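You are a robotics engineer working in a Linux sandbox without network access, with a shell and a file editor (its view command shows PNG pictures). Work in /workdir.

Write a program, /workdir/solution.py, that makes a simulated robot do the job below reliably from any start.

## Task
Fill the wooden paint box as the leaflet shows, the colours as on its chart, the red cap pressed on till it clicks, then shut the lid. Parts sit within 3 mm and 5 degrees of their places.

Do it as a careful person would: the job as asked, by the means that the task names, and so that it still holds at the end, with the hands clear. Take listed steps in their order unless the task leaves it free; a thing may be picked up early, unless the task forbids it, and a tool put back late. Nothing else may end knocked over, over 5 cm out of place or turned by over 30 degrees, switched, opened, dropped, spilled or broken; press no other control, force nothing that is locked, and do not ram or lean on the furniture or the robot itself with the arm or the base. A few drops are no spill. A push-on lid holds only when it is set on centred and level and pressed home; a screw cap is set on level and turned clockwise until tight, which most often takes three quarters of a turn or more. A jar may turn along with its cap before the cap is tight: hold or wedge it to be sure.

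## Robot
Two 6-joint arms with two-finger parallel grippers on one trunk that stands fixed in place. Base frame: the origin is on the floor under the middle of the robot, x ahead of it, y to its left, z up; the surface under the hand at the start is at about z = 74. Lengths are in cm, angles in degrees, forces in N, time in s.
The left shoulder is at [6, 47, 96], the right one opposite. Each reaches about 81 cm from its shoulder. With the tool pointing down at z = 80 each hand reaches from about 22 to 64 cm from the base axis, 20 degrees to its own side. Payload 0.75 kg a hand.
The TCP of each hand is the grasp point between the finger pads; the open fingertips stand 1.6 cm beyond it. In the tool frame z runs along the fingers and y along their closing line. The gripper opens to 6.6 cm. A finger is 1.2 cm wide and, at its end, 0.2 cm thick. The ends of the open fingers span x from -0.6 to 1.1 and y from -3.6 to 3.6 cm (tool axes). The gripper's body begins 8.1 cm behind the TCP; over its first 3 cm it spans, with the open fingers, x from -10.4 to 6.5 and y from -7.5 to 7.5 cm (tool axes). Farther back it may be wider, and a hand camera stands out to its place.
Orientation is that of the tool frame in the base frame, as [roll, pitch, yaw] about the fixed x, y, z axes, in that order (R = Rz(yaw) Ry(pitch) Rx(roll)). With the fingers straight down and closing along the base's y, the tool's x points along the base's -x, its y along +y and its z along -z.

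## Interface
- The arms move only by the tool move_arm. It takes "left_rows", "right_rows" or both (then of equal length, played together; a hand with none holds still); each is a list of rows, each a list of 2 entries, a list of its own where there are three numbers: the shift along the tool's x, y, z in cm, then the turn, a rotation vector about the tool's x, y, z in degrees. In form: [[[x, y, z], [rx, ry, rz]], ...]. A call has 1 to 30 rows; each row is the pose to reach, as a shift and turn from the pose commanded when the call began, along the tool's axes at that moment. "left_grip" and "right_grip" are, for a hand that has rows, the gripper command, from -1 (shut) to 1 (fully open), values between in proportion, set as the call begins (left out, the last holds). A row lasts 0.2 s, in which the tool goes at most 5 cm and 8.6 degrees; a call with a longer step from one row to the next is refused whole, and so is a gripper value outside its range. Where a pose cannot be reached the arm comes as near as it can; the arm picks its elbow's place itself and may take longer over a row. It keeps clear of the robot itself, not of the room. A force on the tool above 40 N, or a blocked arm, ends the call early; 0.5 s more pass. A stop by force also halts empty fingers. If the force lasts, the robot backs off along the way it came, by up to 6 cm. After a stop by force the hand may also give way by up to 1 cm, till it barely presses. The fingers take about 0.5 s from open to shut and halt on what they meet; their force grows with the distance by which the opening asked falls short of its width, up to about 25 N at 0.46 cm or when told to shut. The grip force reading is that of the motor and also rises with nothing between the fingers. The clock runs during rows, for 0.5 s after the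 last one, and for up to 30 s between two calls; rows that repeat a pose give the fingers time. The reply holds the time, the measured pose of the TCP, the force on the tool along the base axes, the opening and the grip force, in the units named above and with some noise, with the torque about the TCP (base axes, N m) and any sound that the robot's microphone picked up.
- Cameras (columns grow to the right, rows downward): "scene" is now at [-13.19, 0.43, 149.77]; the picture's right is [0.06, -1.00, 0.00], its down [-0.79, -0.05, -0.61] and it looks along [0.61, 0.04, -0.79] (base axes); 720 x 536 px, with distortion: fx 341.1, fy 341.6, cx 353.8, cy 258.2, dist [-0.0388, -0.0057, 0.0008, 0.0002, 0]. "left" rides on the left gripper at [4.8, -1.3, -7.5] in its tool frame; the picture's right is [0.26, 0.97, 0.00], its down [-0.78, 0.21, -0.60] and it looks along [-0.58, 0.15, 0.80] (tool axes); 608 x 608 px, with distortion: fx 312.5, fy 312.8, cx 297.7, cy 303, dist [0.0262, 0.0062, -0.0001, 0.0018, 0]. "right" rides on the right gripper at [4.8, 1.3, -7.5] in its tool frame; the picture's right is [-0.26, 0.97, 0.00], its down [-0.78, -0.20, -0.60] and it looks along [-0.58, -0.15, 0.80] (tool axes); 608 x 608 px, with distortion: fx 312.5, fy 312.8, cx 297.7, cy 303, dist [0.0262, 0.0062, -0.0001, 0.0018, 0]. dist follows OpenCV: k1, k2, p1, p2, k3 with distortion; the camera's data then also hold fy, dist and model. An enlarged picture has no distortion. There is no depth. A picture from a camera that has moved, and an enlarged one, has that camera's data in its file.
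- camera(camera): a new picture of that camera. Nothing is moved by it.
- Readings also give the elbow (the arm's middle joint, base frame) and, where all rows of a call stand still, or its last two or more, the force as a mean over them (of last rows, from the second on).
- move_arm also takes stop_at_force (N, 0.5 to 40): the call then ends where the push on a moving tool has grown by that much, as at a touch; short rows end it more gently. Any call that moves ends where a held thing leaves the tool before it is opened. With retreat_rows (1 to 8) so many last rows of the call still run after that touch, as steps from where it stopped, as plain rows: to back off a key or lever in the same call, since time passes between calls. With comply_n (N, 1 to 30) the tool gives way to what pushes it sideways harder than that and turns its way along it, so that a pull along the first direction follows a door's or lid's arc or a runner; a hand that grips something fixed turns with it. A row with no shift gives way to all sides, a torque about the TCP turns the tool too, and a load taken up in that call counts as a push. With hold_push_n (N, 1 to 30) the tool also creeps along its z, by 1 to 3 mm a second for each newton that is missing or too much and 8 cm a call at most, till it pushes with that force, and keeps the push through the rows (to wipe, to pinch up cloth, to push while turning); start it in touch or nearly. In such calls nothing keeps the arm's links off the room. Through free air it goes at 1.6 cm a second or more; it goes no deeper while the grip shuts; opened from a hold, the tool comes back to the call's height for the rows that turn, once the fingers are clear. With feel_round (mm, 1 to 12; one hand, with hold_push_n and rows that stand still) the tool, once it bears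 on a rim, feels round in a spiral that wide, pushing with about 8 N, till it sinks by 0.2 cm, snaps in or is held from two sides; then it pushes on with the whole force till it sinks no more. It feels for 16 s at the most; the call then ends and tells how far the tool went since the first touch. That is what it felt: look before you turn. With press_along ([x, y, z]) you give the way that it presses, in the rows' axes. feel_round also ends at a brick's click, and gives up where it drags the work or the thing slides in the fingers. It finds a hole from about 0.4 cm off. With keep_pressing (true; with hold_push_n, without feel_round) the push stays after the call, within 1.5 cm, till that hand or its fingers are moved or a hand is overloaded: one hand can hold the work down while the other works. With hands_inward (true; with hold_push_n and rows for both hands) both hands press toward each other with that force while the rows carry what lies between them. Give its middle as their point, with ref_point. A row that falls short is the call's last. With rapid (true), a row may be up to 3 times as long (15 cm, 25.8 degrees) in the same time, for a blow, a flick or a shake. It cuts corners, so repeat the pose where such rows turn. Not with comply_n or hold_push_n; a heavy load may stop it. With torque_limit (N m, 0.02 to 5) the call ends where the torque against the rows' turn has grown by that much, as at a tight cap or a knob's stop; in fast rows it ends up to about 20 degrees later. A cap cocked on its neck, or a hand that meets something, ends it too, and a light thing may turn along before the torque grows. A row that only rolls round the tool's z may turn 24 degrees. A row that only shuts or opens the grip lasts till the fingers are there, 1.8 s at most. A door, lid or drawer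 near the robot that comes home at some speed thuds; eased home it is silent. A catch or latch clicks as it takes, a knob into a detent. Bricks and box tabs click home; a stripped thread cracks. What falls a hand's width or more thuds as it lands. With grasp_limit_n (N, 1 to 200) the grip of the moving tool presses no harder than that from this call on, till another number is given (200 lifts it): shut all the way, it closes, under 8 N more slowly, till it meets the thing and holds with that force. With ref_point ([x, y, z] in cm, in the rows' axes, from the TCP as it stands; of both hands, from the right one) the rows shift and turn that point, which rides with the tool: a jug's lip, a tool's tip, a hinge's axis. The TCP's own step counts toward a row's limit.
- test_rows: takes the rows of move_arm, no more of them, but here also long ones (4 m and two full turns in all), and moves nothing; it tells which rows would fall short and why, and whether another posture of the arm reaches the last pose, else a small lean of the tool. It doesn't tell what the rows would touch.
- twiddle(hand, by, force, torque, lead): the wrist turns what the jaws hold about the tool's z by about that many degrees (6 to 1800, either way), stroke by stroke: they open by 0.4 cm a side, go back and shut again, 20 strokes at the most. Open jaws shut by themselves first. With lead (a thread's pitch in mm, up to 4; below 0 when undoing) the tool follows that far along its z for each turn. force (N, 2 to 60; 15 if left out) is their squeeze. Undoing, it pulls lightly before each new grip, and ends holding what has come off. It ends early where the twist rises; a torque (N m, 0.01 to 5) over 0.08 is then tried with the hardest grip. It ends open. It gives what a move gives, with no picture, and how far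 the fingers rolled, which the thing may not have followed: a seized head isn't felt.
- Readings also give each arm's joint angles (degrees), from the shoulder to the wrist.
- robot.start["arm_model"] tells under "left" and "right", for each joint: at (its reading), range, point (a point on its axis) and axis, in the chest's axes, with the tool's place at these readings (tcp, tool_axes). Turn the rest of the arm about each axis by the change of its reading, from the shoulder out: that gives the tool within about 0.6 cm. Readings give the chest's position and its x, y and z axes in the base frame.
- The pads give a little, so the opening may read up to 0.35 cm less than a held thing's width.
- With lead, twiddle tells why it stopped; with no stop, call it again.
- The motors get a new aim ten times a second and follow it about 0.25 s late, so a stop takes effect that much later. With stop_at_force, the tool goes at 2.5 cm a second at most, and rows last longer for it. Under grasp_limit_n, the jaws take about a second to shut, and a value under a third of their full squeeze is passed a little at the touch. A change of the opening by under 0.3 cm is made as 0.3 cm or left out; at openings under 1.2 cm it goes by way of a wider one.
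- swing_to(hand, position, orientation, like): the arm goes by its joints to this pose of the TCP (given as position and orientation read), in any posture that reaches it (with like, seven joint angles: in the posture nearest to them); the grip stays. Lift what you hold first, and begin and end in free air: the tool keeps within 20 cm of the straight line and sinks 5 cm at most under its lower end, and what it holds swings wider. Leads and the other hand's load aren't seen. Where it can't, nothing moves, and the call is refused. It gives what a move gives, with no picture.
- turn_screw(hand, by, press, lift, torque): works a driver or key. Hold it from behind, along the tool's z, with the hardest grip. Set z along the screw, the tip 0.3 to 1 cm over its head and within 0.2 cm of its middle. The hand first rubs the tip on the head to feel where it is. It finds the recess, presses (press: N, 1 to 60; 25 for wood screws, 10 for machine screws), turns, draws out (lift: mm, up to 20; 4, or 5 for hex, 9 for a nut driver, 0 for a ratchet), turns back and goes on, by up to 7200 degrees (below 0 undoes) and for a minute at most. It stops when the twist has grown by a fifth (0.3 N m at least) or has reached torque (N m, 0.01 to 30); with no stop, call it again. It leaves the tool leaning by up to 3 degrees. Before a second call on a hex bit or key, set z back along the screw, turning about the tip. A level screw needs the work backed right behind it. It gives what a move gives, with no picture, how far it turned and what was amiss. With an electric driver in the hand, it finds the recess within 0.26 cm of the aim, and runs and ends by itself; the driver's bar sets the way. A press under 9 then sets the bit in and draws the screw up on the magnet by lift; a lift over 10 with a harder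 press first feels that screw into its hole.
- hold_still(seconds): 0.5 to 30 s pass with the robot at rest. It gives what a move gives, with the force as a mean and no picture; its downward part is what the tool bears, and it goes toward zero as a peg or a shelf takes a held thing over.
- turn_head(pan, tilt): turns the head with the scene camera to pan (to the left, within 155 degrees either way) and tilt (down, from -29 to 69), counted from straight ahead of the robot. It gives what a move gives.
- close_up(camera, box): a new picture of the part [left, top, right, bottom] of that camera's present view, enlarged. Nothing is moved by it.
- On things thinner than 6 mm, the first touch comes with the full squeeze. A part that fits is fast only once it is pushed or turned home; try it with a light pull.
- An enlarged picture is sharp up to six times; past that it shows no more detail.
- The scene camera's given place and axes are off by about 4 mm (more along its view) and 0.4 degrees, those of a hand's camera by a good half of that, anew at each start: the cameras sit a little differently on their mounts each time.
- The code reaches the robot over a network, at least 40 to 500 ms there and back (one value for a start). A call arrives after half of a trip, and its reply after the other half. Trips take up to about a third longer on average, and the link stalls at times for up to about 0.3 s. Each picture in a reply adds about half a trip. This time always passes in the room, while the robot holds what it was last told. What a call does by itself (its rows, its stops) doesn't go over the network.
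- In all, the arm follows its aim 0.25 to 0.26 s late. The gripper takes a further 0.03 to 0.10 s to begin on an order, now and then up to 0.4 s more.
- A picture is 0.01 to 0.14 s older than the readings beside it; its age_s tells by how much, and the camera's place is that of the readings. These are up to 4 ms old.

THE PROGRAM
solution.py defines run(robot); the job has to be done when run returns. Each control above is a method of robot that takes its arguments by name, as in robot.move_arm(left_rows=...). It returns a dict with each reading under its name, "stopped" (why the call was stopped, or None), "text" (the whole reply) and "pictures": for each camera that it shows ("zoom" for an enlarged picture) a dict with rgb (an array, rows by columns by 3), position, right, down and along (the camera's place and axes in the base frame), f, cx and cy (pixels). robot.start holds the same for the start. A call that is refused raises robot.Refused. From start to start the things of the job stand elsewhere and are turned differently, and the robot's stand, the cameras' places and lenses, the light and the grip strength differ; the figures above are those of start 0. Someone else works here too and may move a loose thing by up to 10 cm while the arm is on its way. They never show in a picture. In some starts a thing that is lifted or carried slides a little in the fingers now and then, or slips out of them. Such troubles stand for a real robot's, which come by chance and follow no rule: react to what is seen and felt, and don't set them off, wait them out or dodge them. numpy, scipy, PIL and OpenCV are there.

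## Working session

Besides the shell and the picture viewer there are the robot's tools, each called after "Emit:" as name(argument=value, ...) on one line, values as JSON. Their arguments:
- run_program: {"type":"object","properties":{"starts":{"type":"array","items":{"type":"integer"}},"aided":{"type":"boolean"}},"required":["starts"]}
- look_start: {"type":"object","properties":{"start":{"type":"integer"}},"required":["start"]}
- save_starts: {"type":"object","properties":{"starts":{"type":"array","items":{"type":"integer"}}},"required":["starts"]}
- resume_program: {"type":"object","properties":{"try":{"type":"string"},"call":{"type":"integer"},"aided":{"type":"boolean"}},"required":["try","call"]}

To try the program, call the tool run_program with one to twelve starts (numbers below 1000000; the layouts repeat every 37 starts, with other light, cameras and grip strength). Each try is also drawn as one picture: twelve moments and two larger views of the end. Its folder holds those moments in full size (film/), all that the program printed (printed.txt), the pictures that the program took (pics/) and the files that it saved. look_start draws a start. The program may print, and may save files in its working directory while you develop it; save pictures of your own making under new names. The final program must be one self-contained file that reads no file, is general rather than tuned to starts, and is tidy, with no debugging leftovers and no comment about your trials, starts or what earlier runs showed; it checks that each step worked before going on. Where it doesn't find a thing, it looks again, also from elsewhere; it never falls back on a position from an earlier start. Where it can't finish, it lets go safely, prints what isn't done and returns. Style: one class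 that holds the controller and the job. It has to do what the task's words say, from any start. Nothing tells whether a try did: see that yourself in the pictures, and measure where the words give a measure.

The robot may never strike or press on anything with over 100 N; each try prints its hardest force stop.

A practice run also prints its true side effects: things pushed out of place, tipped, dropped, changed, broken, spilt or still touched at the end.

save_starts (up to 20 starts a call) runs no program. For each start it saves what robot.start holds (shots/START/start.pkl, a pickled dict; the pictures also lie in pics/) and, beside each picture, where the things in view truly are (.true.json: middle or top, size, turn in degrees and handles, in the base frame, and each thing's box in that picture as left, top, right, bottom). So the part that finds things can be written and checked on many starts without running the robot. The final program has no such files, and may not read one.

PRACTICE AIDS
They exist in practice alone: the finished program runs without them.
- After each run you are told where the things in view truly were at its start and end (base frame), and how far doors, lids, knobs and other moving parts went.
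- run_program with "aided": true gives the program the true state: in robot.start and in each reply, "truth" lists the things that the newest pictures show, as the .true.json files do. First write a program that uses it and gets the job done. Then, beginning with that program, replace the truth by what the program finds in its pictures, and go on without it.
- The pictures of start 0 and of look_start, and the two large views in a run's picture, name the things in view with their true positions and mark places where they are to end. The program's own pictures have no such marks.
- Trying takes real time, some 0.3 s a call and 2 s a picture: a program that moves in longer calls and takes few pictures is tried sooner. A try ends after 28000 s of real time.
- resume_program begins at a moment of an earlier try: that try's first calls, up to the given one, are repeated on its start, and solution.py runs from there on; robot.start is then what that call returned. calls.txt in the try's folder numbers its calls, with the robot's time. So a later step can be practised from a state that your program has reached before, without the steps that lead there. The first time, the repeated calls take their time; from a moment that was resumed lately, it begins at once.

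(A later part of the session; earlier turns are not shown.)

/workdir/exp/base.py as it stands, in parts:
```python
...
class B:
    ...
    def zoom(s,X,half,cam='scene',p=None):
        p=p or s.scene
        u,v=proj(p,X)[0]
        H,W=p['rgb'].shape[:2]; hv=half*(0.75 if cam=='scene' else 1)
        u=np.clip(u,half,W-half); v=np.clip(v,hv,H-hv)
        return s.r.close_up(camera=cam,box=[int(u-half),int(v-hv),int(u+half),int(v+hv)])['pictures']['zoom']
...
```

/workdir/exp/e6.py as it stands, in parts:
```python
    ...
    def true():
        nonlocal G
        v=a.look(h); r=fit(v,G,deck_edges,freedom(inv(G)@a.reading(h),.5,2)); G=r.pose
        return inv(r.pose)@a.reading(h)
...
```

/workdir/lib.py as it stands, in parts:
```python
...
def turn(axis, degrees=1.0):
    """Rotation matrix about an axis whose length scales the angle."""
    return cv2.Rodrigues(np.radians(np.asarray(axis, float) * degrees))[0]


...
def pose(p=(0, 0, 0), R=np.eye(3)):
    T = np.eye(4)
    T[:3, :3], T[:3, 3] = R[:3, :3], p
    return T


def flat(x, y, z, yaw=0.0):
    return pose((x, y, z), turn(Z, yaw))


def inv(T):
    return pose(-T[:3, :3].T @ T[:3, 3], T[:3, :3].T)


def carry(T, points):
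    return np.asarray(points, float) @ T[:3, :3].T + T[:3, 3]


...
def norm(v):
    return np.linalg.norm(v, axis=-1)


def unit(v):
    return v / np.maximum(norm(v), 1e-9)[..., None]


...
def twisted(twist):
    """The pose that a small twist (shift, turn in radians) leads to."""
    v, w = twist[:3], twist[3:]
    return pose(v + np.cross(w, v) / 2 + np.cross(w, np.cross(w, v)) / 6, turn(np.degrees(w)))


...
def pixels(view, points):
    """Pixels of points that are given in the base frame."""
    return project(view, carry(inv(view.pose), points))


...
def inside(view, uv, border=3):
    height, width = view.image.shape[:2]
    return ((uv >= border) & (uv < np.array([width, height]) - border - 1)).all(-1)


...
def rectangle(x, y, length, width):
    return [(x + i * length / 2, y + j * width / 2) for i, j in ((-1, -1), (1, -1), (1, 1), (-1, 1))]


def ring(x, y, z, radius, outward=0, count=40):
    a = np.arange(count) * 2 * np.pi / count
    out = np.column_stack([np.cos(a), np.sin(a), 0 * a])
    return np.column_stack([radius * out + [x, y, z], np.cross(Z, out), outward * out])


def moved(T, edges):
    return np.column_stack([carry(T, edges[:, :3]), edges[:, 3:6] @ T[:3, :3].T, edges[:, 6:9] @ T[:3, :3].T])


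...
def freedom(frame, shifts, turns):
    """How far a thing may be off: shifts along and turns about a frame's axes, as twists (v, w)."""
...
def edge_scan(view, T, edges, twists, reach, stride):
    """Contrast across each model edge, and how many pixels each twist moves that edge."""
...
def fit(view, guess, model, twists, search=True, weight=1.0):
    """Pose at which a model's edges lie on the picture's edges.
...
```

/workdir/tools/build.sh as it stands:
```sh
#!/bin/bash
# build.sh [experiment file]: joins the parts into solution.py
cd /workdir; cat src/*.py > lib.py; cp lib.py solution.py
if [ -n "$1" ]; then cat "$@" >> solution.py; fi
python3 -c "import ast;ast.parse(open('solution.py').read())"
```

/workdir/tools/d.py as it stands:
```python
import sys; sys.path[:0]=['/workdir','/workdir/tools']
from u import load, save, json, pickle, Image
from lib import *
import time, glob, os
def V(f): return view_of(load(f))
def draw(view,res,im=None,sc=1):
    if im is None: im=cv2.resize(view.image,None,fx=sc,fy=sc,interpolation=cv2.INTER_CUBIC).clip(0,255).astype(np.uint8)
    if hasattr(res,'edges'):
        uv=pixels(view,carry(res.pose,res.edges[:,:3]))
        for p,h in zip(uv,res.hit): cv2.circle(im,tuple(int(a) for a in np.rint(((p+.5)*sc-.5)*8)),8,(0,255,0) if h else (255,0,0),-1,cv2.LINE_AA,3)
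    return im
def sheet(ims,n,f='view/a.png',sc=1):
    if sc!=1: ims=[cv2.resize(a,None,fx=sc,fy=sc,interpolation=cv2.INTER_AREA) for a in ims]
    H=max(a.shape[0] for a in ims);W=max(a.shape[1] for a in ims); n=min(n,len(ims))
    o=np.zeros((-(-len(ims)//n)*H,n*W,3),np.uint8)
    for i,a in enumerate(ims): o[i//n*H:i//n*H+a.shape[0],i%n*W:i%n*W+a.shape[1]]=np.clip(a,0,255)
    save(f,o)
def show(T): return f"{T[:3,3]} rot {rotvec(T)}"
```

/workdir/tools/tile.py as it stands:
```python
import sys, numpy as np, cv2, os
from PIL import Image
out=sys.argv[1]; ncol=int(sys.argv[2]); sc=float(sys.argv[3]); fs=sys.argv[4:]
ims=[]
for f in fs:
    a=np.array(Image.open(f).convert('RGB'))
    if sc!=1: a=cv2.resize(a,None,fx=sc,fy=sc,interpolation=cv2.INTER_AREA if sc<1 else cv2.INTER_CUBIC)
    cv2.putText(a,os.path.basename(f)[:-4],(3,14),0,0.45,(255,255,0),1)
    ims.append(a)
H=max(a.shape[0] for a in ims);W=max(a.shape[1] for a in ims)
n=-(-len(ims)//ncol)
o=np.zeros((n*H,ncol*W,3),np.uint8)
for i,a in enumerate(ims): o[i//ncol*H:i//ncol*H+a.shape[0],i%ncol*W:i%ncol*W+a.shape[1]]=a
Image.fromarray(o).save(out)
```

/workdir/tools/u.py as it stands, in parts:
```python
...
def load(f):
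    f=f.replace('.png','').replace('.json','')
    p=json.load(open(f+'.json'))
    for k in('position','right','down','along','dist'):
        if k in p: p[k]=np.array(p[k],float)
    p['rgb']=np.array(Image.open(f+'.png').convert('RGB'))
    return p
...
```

View /workdir/view/a.png

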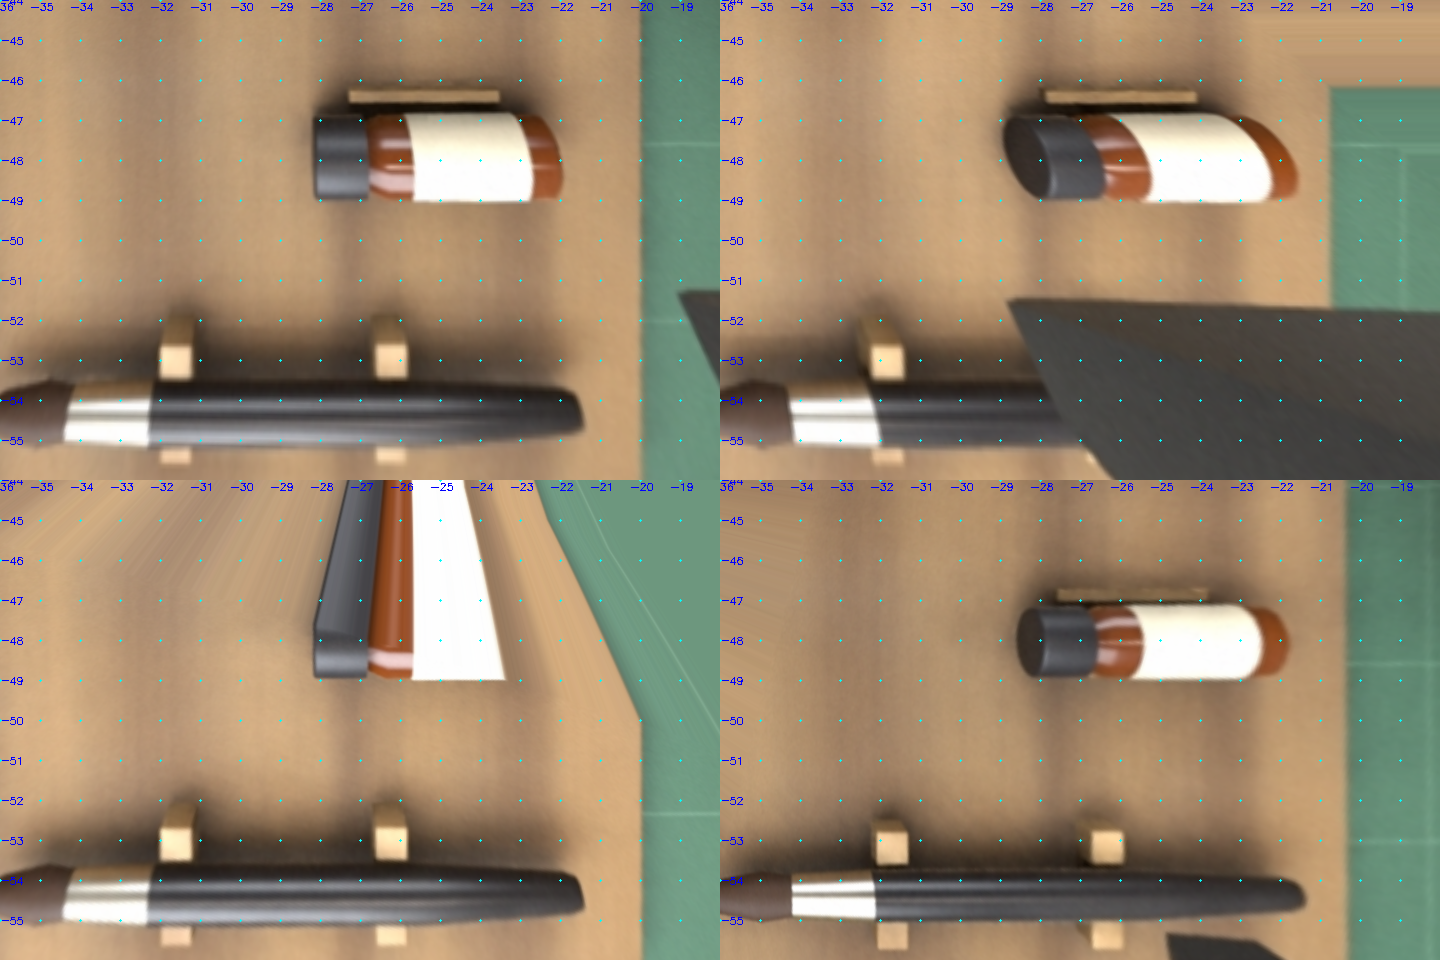

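```bash
cd /workdir; cat > src/40_parts.py <<'E'
def solid(profile, core=(0, 0), frame=np.eye(4), step=0.08):
    """The edge model of a body whose level sections lie a radius outside a core rectangle.

    The profile runs from the underside's middle to the top's: rows of radius, height and the
    shade of the surface up to the next row (1 light, -1 dark, 0 either).
    """
    radius, height, shade = np.array(profile, float).T
    angles = np.radians(np.add.outer(np.arange(4) * 90, np.linspace(0, 90, 13)).ravel())
    out = np.column_stack([np.cos(angles), np.sin(angles), 0 * angles])
    centres = np.repeat([(i * core[0], j * core[1], 0) for i, j in ((1, 1), (-1, 1), (-1, -1), (1, -1))], 13, 0)
    corners = centres + radius[:, None, None] * out + height[:, None, None] * Z
    middle = unit(out + np.roll(out, -1, 0))
    normals = unit(np.diff(height)[:, None, None] * middle - np.diff(radius)[:, None, None] * Z)
    shades = np.broadcast_to(shade[:-1, None, None], normals.shape)
    rings = [corners[1:-1], np.roll(corners, -1, 1)[1:-1], normals[:-1], normals[1:], shades[:-1], shades[1:]]
    ribs = [corners[:-1], corners[1:], np.roll(normals, 1, 1), normals, shades, shades]
    table = np.vstack([np.stack(edges, 2).reshape(-1, 6, 3) for edges in (rings, ribs)])
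    ends = np.cumsum(norm(table[:, 1] - table[:, 0]))
    marks = np.arange(step / 2, ends[-1], step)
    index = np.searchsorted(ends, marks)
    start, end, normal1, normal2, shade1, shade2 = table[index].transpose(1, 0, 2)
    along = unit(end - start)
    points = end - (ends[index] - marks)[:, None] * along
    outward = unit(normal1 + normal2)
    marked = (shade1 != shade2)[:, 0] | ((normal1 * normal2).sum(1) < 0.6)
    onward = np.cross(outward, along) * np.sign(shade2 - shade1)

    def edges(eye):
        sight = unit(carry(inv(frame), eye) - points)
        front1, front2 = (normal1 * sight).sum(1) > 0, (normal2 * sight).sum(1) > 0
        lighter = np.where((front1 & front2)[:, None], onward, -outward * np.where(front1[:, None], shade1, shade2))
        probes = points + np.array([0.3, 0.7, 1.2])[:, None, None] * sight
        hidden = (norm(np.maximum(np.abs(probes[..., :2]) - core, 0))
                  < np.interp(probes[..., 2], height, radius, 0, 0) - 0.05).any(0)
        shown = ((front1 != front2) | front1 & marked) & ~hidden
        return moved(frame, np.column_stack([points, along, lighter])[shown])

    return edges


def lying(radius):
    """The frame of a round part that lies along x."""
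    return pose(radius * Z, turn(Y, 90))


PARTS = {}
E
tools/build.sh; ls runs/011_start18/pics | grep png | tr '\n' ' '; python3 tools/tile.py view/a.png 6 0.42 $(ls runs/011_start18/pics/*zoom.png | tail -18)
```

```text
000_left.png 000_right.png 000_scene.png 003_zoom.png 007_right.png 008_zoom.png 013_right.png 014_zoom.png 018_right.png 019_zoom.png 024_right.png 025_zoom.png 030_right.png 031_zoom.png 035_right.png 036_zoom.png 042_left.png 043_zoom.png 
```

View /workdir/view/a.png

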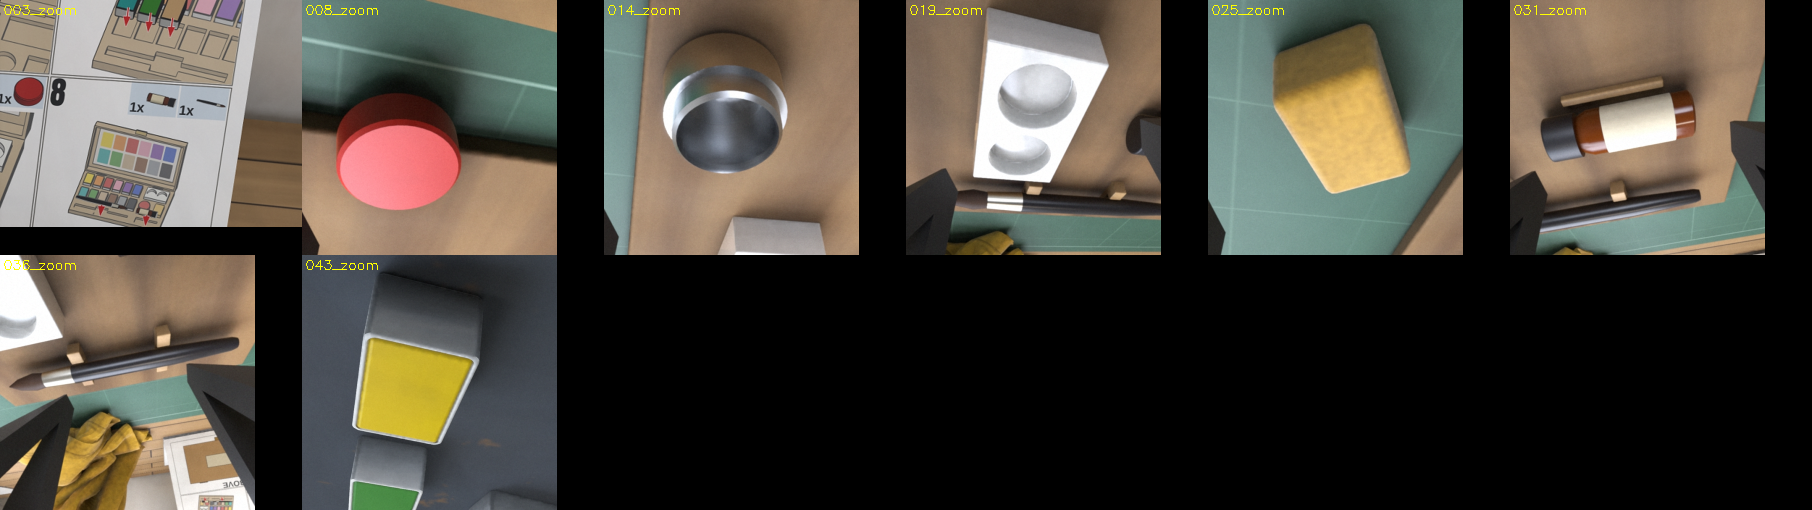

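```bash
cd /workdir; cat > /tmp/dim.py <<'E'
import sys; sys.path.insert(0,'/workdir/tools')
from d import *
from scipy.spatial import cKDTree
def hv(s):
    vs=pickle.load(open(f'runs/017_start{s}/views.pkl','rb'))
    for v in vs: v.image=v.image.astype(np.float32); v.hidden=v.hidden.astype(np.float32)
    return vs
def matches(v,T,model,reach=3):
    e=model(carry(inv(T),v.pose[:3,3])); tw=freedom(np.eye(4),1,0)
    c,g,ok=edge_scan(v,T,e,tw,reach,1)
    P=carry(T,e[:,:3]); uv=pixels(v,P); al=unit(pixels(v,carry(T,e[:,:3]+0.01*e[:,3:6]))-uv); ac=al[:,::-1]*[1,-1]
    m=c[:,1:-1]; pk=m*((m>=c[:,:-2])&(m>c[:,2:])); st=np.arange(1-reach,reach)
    k=(np.sqrt(pk)*np.exp(-.5*(st/(reach*.7))**2)).argmax(1); r=np.arange(len(e))
    b,p,a=c[r,k],c[r,k+1],c[r,k+2]
    miss=st[k]+np.clip(.5*(b-a)/np.minimum(b-2*p+a,-1e-6),-1,1)
    good=ok&(pk[r,k]>0.03)
    return (uv+miss[:,None]*ac)[good],ac[good]
def refine(items,make,p0,sig,its=(6,4,3,3)):
    """items: list of [views, pose, twists]"""
    p=np.array(p0,float); sig=np.broadcast_to(sig,p.shape)
    for reach in its:
        M=[[matches(v,T,make(p,0.05),reach) for v in vs] for vs,T,tw in items]
        def res(x):
            q=p+x[:len(p)]; mod=make(q,0.02); out=[(q-p0)/sig]; k=len(p)
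            for (vs,T,tw),m in zip(items,M):
                s=x[k:k+len(tw)]; k+=len(tw); U=T@twisted(s@tw); out.append(s)
                for v,(pt,ac) in zip(vs,m):
                    if not len(pt): continue
                    e=mod(carry(inv(U),v.pose[:3,3])); uv=pixels(v,carry(U,e[:,:3]))
                    n=unit(pixels(v,carry(U,e[:,:3]+0.01*e[:,3:6]))-uv)[:,::-1]*[1,-1]
                    d,i=cKDTree(uv).query(pt); out.append(((uv[i]-pt)*n[i]).sum(1)*np.sign((n[i]*ac).sum(1)))
            return np.concatenate(out)
        n=len(p)+sum(len(i[2]) for i in items); x=np.zeros(n)
        for _ in range(2):
            r=res(x); J=np.column_stack([(res(x+0.004*np.eye(n)[i])-r)/0.004 for i in range(n)]).clip(-300,300)
            w=1/(1+(r/(reach/4))**2); x=x-np.linalg.solve(J.T@(J*w[:,None])+1e-3*np.eye(n),J.T@(w*r))
        k=len(p); p=p+x[:k]
        for it in items: it[1]=it[1]@twisted(x[k:k+len(it[2])]@it[2]); k+=len(it[2])
    return p
def crop(v,T,mod,size=300):
    e=mod(carry(inv(T),v.pose[:3,3])); uv=pixels(v,carry(T,e[:,:3])); c=(uv.min(0)+uv.max(0))/2; sc=size/(np.ptp(uv,axis=0).max()*1.2)
    A=np.array([[sc,0,size/2-sc*c[0]],[0,sc,size/2-sc*c[1]]]); im=cv2.warpAffine(v.image,A,(size,size),flags=cv2.INTER_CUBIC).clip(0,255).astype(np.uint8)
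    for q in uv@A[:,:2].T+A[:,2]: cv2.circle(im,tuple(int(a) for a in np.rint(q*8)),6,(0,255,0),-1,cv2.LINE_AA,3)
    return im
def ray(v,u,w,z):
    d=v.pose[:3,:3]@np.r_[(np.array([u,w])-v.centre)/v.focal,1]; return v.pose[:3,3]+d*(z-v.pose[2,3])/d[2]
E
cat > /tmp/v.py <<'E'
exec(open('/tmp/dim.py').read())
H=hv(8); Z8=lambda n:V(f'runs/017_start8/pics/{n:03d}_zoom'); Z18=lambda n:V(f'runs/011_start18/pics/{n:03d}_zoom')
I=np.eye(4); ims=[]
def go(name,make,p0,sig,specs):
    items=[]
    for vs,g,tw in specs:
        r=fit(vs[0],g,make(np.array(p0),0.08),tw); items.append([vs,r.pose,tw])
    p=refine(items,make,p0,sig); print(name,np.round(p,3).tolist())
    for vs,T,tw in items:
        print('   ',show(T)); ims.extend(crop(v,T,make(p,0.15)) for v in vs[:2])
def at(v,u,w,z,h,yaw=0): return flat(*(ray(v,u,w,z+h)-h*Z),yaw)
cap=lambda p,s: solid([(0,0,0),(p[0],0,0),(p[0],p[1],0),(p[2],p[3],1e-9),(0,p[3],0)],step=s)
go('cap',cap,[1.55,.85,1.42,1.0],.2,[([H[0],H[1]],at(H[0],105,85,74.8,1),freedom(I,(.4,.4,0),0)),([Z8(90)],at(Z8(90),237,348,74.8,1),freedom(I,(.4,.4,.3),0)),([Z18(8)],at(Z18(8),228,395,74.8,1),freedom(I,(.4,.4,1),(4,4,0)))])
pot=lambda p,s: solid([(0,0,0),(1.6,0,0),(1.6,p[0],1),(p[1],p[0],0),(p[1],p[2],1),(p[3],p[2],-1),(0,p[2],0)],step=s)
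go('pot',pot,[1.2,1.35,2.0,1.25],.2,[([H[1]],flat(30.2,-43.9,74),freedom(I,(.4,.4,0.1),0)),([Z8(90)],flat(30.2,-43.9,74),freedom(I,(.4,.4,.3),0)),([Z18(14)],at(Z18(14),297,312,74.8,2),freedom(I,(.4,.4,1),(4,4,0)))])
vial=lambda p,s: solid([(0,-3.1,0),(p[0]-.15,-3.1,0),(p[0],-2.95,0),(p[0],p[1],1),(p[0],p[2],0),(p[0],p[3],0),(p[4]-.15,p[5],-1),(p[4],p[5],-1),(p[4],p[6],-1),(0,p[6],0)],frame=lying(.9),step=s)
go('vial',vial,[.9,-2.3,.75,1.3,.85,1.7,3.1],.2,[([H[2],H[3],H[5],H[0]],flat(48,-25,74.8,-90),freedom(I,(.4,.4,0.2),(0,0,2))),([Z8(89)],flat(48,-25,74.8,-90),freedom(I,(.4,.4,.3),(0,0,2)))])
brush=lambda p,s: solid([(0,-7.7,-1),(p[0],-7.7,-1),(p[1],-5,-1),(p[2],-2,-1),(p[3],p[4],1),(p[5],p[6],-1),(p[7],5.9,-1),(.3,6.8,-1),(0.03,p[8],0)],frame=lying(.6),step=s)
go('brush',brush,[.35,.53,.6,.57,3,.5,5.1,.52,7.7],.2,[([H[4],H[5],H[2],H[0]],flat(54.3,-29.1,75.15,-90),freedom(I,(.4,.4,0.2),(0,1,2)))])
sheet(ims,5)
E
time python3 /tmp/v.py
```

```text
cap [1.563, 0.868, 1.467, 0.97]
    [ 29.64 -34.43  74.8 ] rot [0. 0. 0.]
    [ 27.74 -33.09  77.29] rot [0. 0. 0.]
    [ 28.39 -30.18  75.79] rot [-1.14 -1.37 -0.03]
pot [1.213, 1.356, 1.999, 1.278]
    [ 31.13 -44.13  74.01] rot [0. 0. 0.]
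    [ 30.66 -44.    74.14] rot [0. 0. 0.]
    [ 37.45 -32.14  74.53] rot [-1.6   3.13  0.  ]
vial [0.941, -2.249, 0.714, 1.26, 0.871, 1.713, 3.101]
    [ 48.3  -25.09  74.26] rot [  0.     0.   -89.66]
    [ 47.7  -25.    74.83] rot [  0.     0.   -89.31]
brush [0.357, 0.524, 0.576, 0.564, 2.965, 0.468, 5.001, 0.599, 7.703]
    [ 54.46 -29.24  75.01] rot [ -0.24  -0.24 -90.07]
real	0m14.957s
user	0m15.500s
sys	0m0.527s
```

View /workdir/view/a.png

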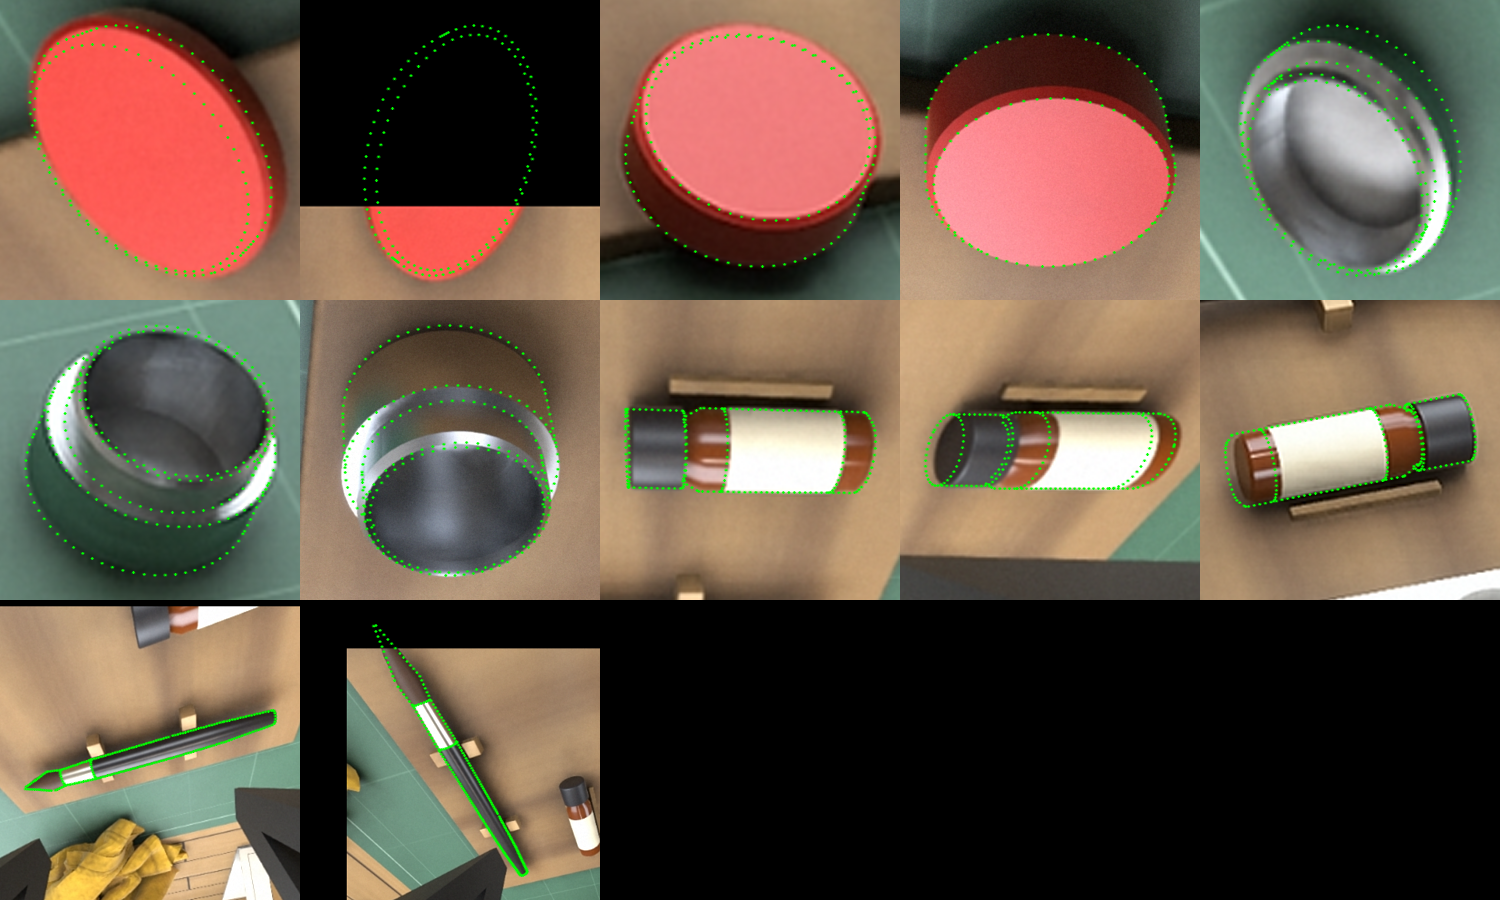

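```bash
cd /workdir; cat >> /tmp/dim.py <<'E'
H=hv(8); Z8=lambda n:V(f'runs/017_start8/pics/{n:03d}_zoom'); Z18=lambda n:V(f'runs/011_start18/pics/{n:03d}_zoom')
I=np.eye(4); ims=[]
def go(name,make,p0,sig,specs,size=380):
    items=[]
    for vs,g,tw in specs:
        r=fit(vs[0],g,make(np.array(p0),0.08),tw); items.append([vs,r.pose,tw])
    p=refine(items,make,p0,sig); print(name,np.round(p,3).tolist())
    for vs,T,tw in items:
        print('   ',show(T)); ims.extend(crop(v,T,make(p,0.2),size) for v in vs[:2])
def at(v,u,w,z,h,yaw=0): return flat(*(ray(v,u,w,z+h)-h*Z),yaw)
E
cat > /tmp/v.py <<'E'
exec(open('/tmp/dim.py').read())
cap=lambda p,s: solid([(0,0,0),(p[0],0,0),(p[0],p[1],-1),(p[2],p[3],1),(0,p[3],0)],step=s)
go('cap',cap,[1.65,.85,1.56,1.0],.2,[([H[0]],at(H[0],105,85,74.8,1),freedom(I,(.4,.4,0.5),0)),([Z8(90)],at(Z8(90),237,348,74.9,1),freedom(I,(.4,.4,.01),0)),([Z18(8)],at(Z18(8),228,395,74.8,1),freedom(I,(.4,.4,1),(4,4,0)))])
pot=lambda p,s: solid([(0,0,0),(1.6,0,0),(1.6,p[0],1),(p[1],p[4],0),(p[1],p[2],1),(p[3],p[2],-1),(0,p[2],0)],step=s)
go('pot',pot,[1.15,1.37,2.0,1.25,1.35],.2,[([H[1]],flat(30.8,-43.9,74),freedom(I,(.4,.4,0.5),0)),([Z8(90)],flat(30.6,-43.9,74.1),freedom(I,(.4,.4,.01),0)),([Z18(14)],at(Z18(14),297,312,74.8,2),freedom(I,(.4,.4,1),(4,4,0)))])
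pan=lambda p,s: solid([(0,0,0),(p[0],0,0),(p[0],1.7,1),(p[1],p[2],-1),(-.5,p[2],0)],(1.2-p[0],1.9-p[0]),step=s)
v=Z18(43); c=ray(v,265,325,76.1); d=ray(v,360,260,76.1)-ray(v,160,205,76.1)
go('pan',pan,[.15,.02,1.7],.2,[([v],at(v,265,325,74.4,1.7,np.degrees(np.arctan2(d[1],d[0]))),freedom(I,(.4,.4,1),(4,4,5))),([Z8(84)],flat(32.6,21.2,74.5,-92),freedom(I,(.4,.4,.01),(0,0,2)))])
pad=lambda p,s: solid([(0,0,0),(p[0]*.7,p[0]*.3,0),(p[0],p[0],0),(p[0],p[3]-p[0],0),(p[0]*.87,p[3]-p[0]*.5,0),(p[0]*.5,p[3]-p[0]*.13,0),(0,p[3],0),(-.5,p[3],0)],(p[1]-p[0],p[2]-p[0]),step=s)
v=Z18(25); d=ray(v,470,410,75.9)-ray(v,300,455,75.9)
go('pad',pad,[.3,1.3,1.9,1.9],[.2,.2,.02,.2],[([v],at(v,325,310,74,1.9,np.degrees(np.arctan2(d[1],d[0]))),freedom(I,(.4,.4,1),(4,4,5))),([Z8(90)],flat(29.1,-28.3,74.9,-43),freedom(I,(.4,.4,.01),(0,0,2)))])
def dish(p,s):
    body=solid([(0,0,1),(.03,0,1),(.03,1.7,1),(-.5,1.7,1)],(3.27,1.87),step=s)
    return lambda eye: np.vstack([body(eye)]+[ring(k*p[0],0,1.7,p[1],0,int(8/s)) for k in (-1,1)])
go('dish',dish,[1.55,1.35],.2,[([Z8(88)],flat(40.3,-25,74.9,-90),freedom(I,(.4,.4,.01),(0,0,2))),([H[0]],flat(40.3,-25,74.9,-90),freedom(I,(.4,.4,.5),(0,0,2)))])
sheet(ims,4)
E
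time python3 /tmp/v.py
```

```text
cap [1.66, 0.937, 1.563, 1.035]
    [ 29.59 -34.2   74.8 ] rot [0. 0. 0.]
    [ 29.14 -34.14  74.92] rot [0. 0. 0.]
    [ 28.91 -30.06  75.23] rot [-1.07 -1.21 -0.  ]
pot [1.253, 1.377, 1.983, 1.269, 1.355]
    [ 31.12 -44.11  74.07] rot [0. 0. 0.]
    [ 30.6  -43.94  74.1 ] rot [0. 0. 0.]
    [ 37.5  -32.1   74.51] rot [ 0.26 -0.21  0.  ]
pan [0.164, 0.068, 1.697]
    [31.92 25.66 74.19] rot [-0.65  1.62 89.17]
    [32.58 20.92 74.49] rot [ -0.    -0.   -91.53]
pad [0.316, 1.298, 1.888, 1.977]
    [ 46.81 -38.12  73.92] rot [  2.37   0.2  123.55]
    [ 29.14 -28.36  74.9 ] rot [  0.     0.   -43.16]
dish [1.548, 1.321]
    [ 40.47 -25.11  74.85] rot [ -0.    -0.   -90.03]
    [ 40.87 -25.21  74.55] rot [  0.     0.   -89.85]
real	0m7.333s
user	0m8.674s
sys	0m0.072s
```

View /workdir/view/a.png

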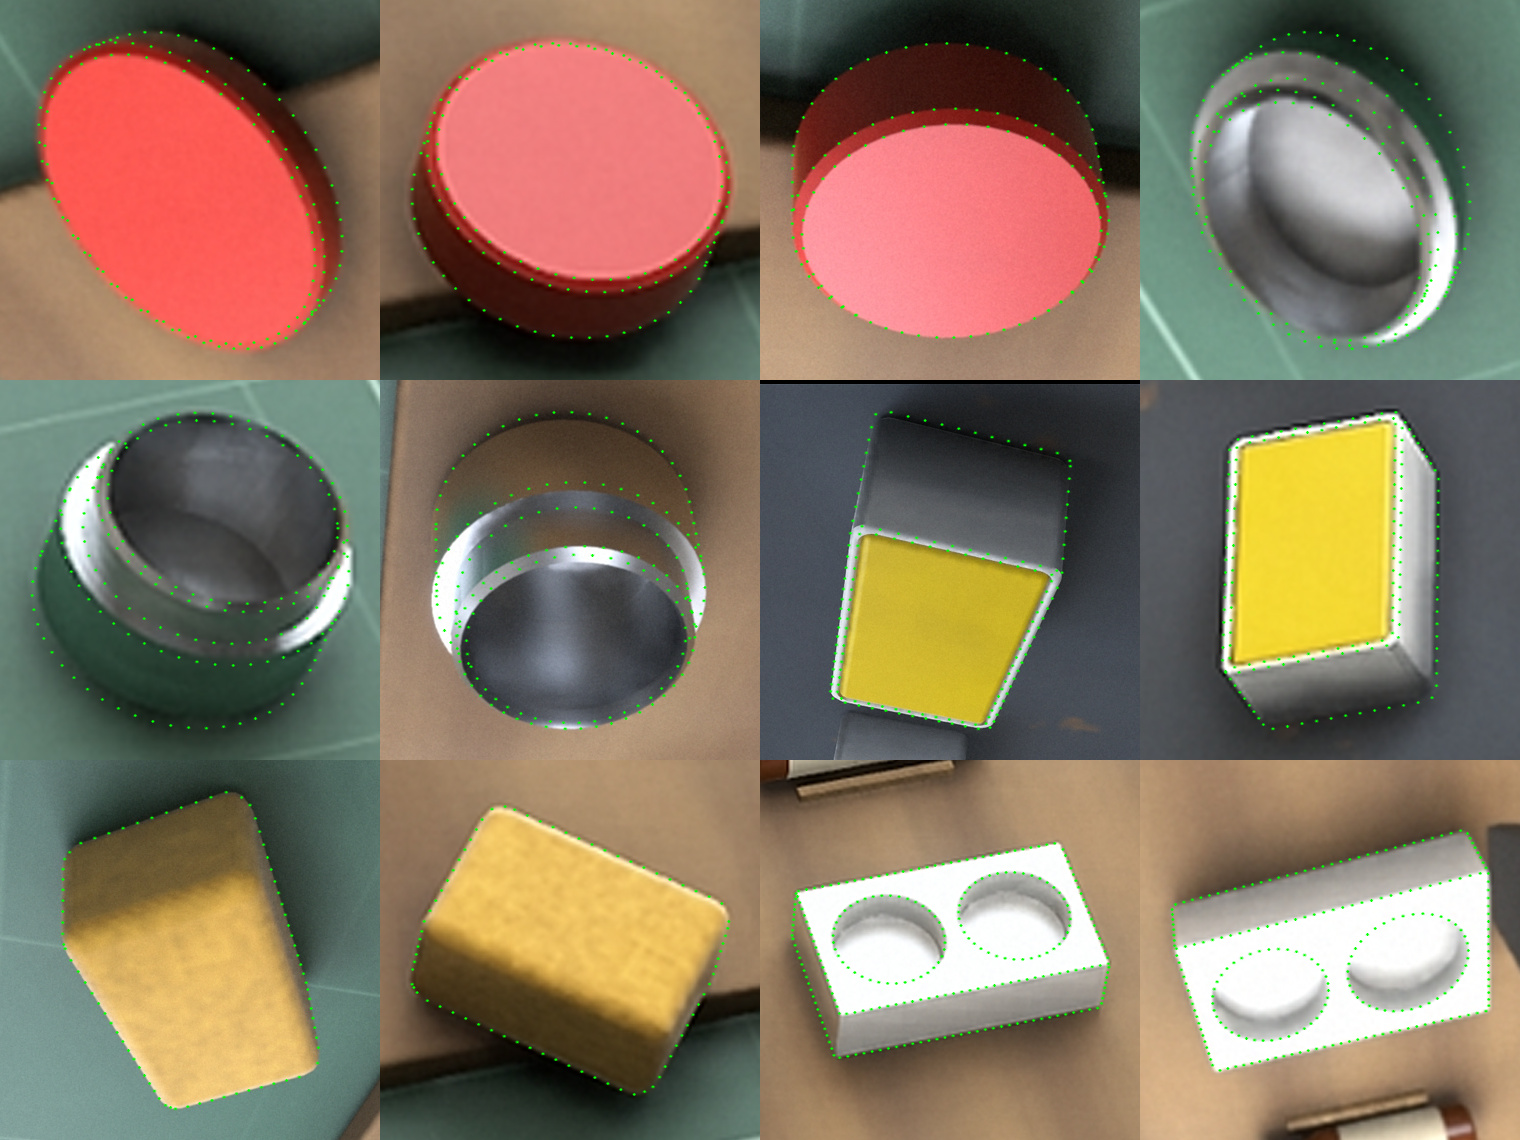

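```bash
cd /workdir; cat > /tmp/v.py <<'E'
exec(open('/tmp/dim.py').read())
pot=lambda p,s: solid([(0,0,0),(p[4],0,0),(p[5],p[0],1),(p[1],p[0],0),(p[1],p[2],1),(p[3],p[2],-1),(0,p[2],0)],step=s)
go('pot',pot,[1.38,1.39,2.0,1.28,1.55,1.6],[.2,.2,.005,.2,.2,.005],[([Z8(90)],flat(30.6,-43.9,74.1),freedom(I,(.2,.2,.01),0)),([Z18(14)],flat(37.5,-32.1,74.51),freedom(I,(.1,.1,.3),(1,1,0)))])
print(np.round(1,1))
for s in (8,9,33):
    th=json.load(open(f'shots/{s}/pics/000_scene.true.json'))['things']
    fs=sorted(glob.glob(f'runs/017_start{s}/pics/*zoom.png'))[-8:]; vs=[V(f) for f in fs]
    out={}
    for t in th:
        if 'box' in t['name']: continue
        c=np.array([*t['centre'][:2],t['foot_top_z'][1]])
        for v in vs:
            uv=pixels(v,c+[[0.4,0,0]])
            if inside(v,uv,20)[0]:
                u,w=uv[0].astype(int); out[t['name'].split()[0]]=np.median(v.image[w-5:w+6,u-5:u+6].reshape(-1,3),0).astype(int).tolist(); break
    print(s,out)
sheet(ims,4)
E
time python3 /tmp/v.py
```

```text
pot [1.4, 1.392, 1.998, 1.297, 1.546, 1.603]
    [ 30.6  -43.92  74.09] rot [0. 0. 0.]
    [ 37.37 -32.16  74.6 ] rot [0.13 1.06 0.  ]
1
8 {'yellow': [245, 217, 53], 'orange': [240, 135, 53], 'red': [206, 61, 58], 'pink': [225, 139, 165], 'purple': [120, 75, 168], 'blue': [56, 80, 200], 'teal': [56, 170, 168], 'green': [82, 159, 68], 'beige': [214, 181, 140], 'brown': [126, 80, 56], 'grey': [143, 147, 152], 'black': [56, 55, 55], 'mixing': [252, 254, 253], 'lifting': [240, 196, 99], 'water': [78, 80, 82]}
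9 {'yellow': [246, 222, 68], 'orange': [224, 123, 49], 'red': [201, 65, 68], 'pink': [238, 155, 193], 'purple': [123, 79, 185], 'blue': [57, 81, 210], 'teal': [57, 171, 179], 'green': [83, 160, 78], 'beige': [216, 186, 153], 'brown': [119, 77, 60], 'grey': [148, 154, 170], 'black': [50, 50, 53], 'mixing': [253, 254, 255], 'lifting': [247, 214, 133], 'water': [61, 63, 68]}
33 {'yellow': [255, 246, 78], 'orange': [248, 145, 74], 'red': [227, 66, 62], 'pink': [255, 170, 199], 'purple': [131, 81, 183], 'blue': [60, 86, 213], 'teal': [58, 182, 180], 'green': [90, 175, 73], 'beige': [236, 200, 154], 'brown': [126, 78, 55], 'grey': [165, 169, 175], 'black': [58, 57, 57], 'mixing': [255, 255, 255], 'lifting': [148, 180, 165], 'water': [105, 107, 110]}
real	0m2.311s
user	0m2.524s
sys	0m0.160s
```

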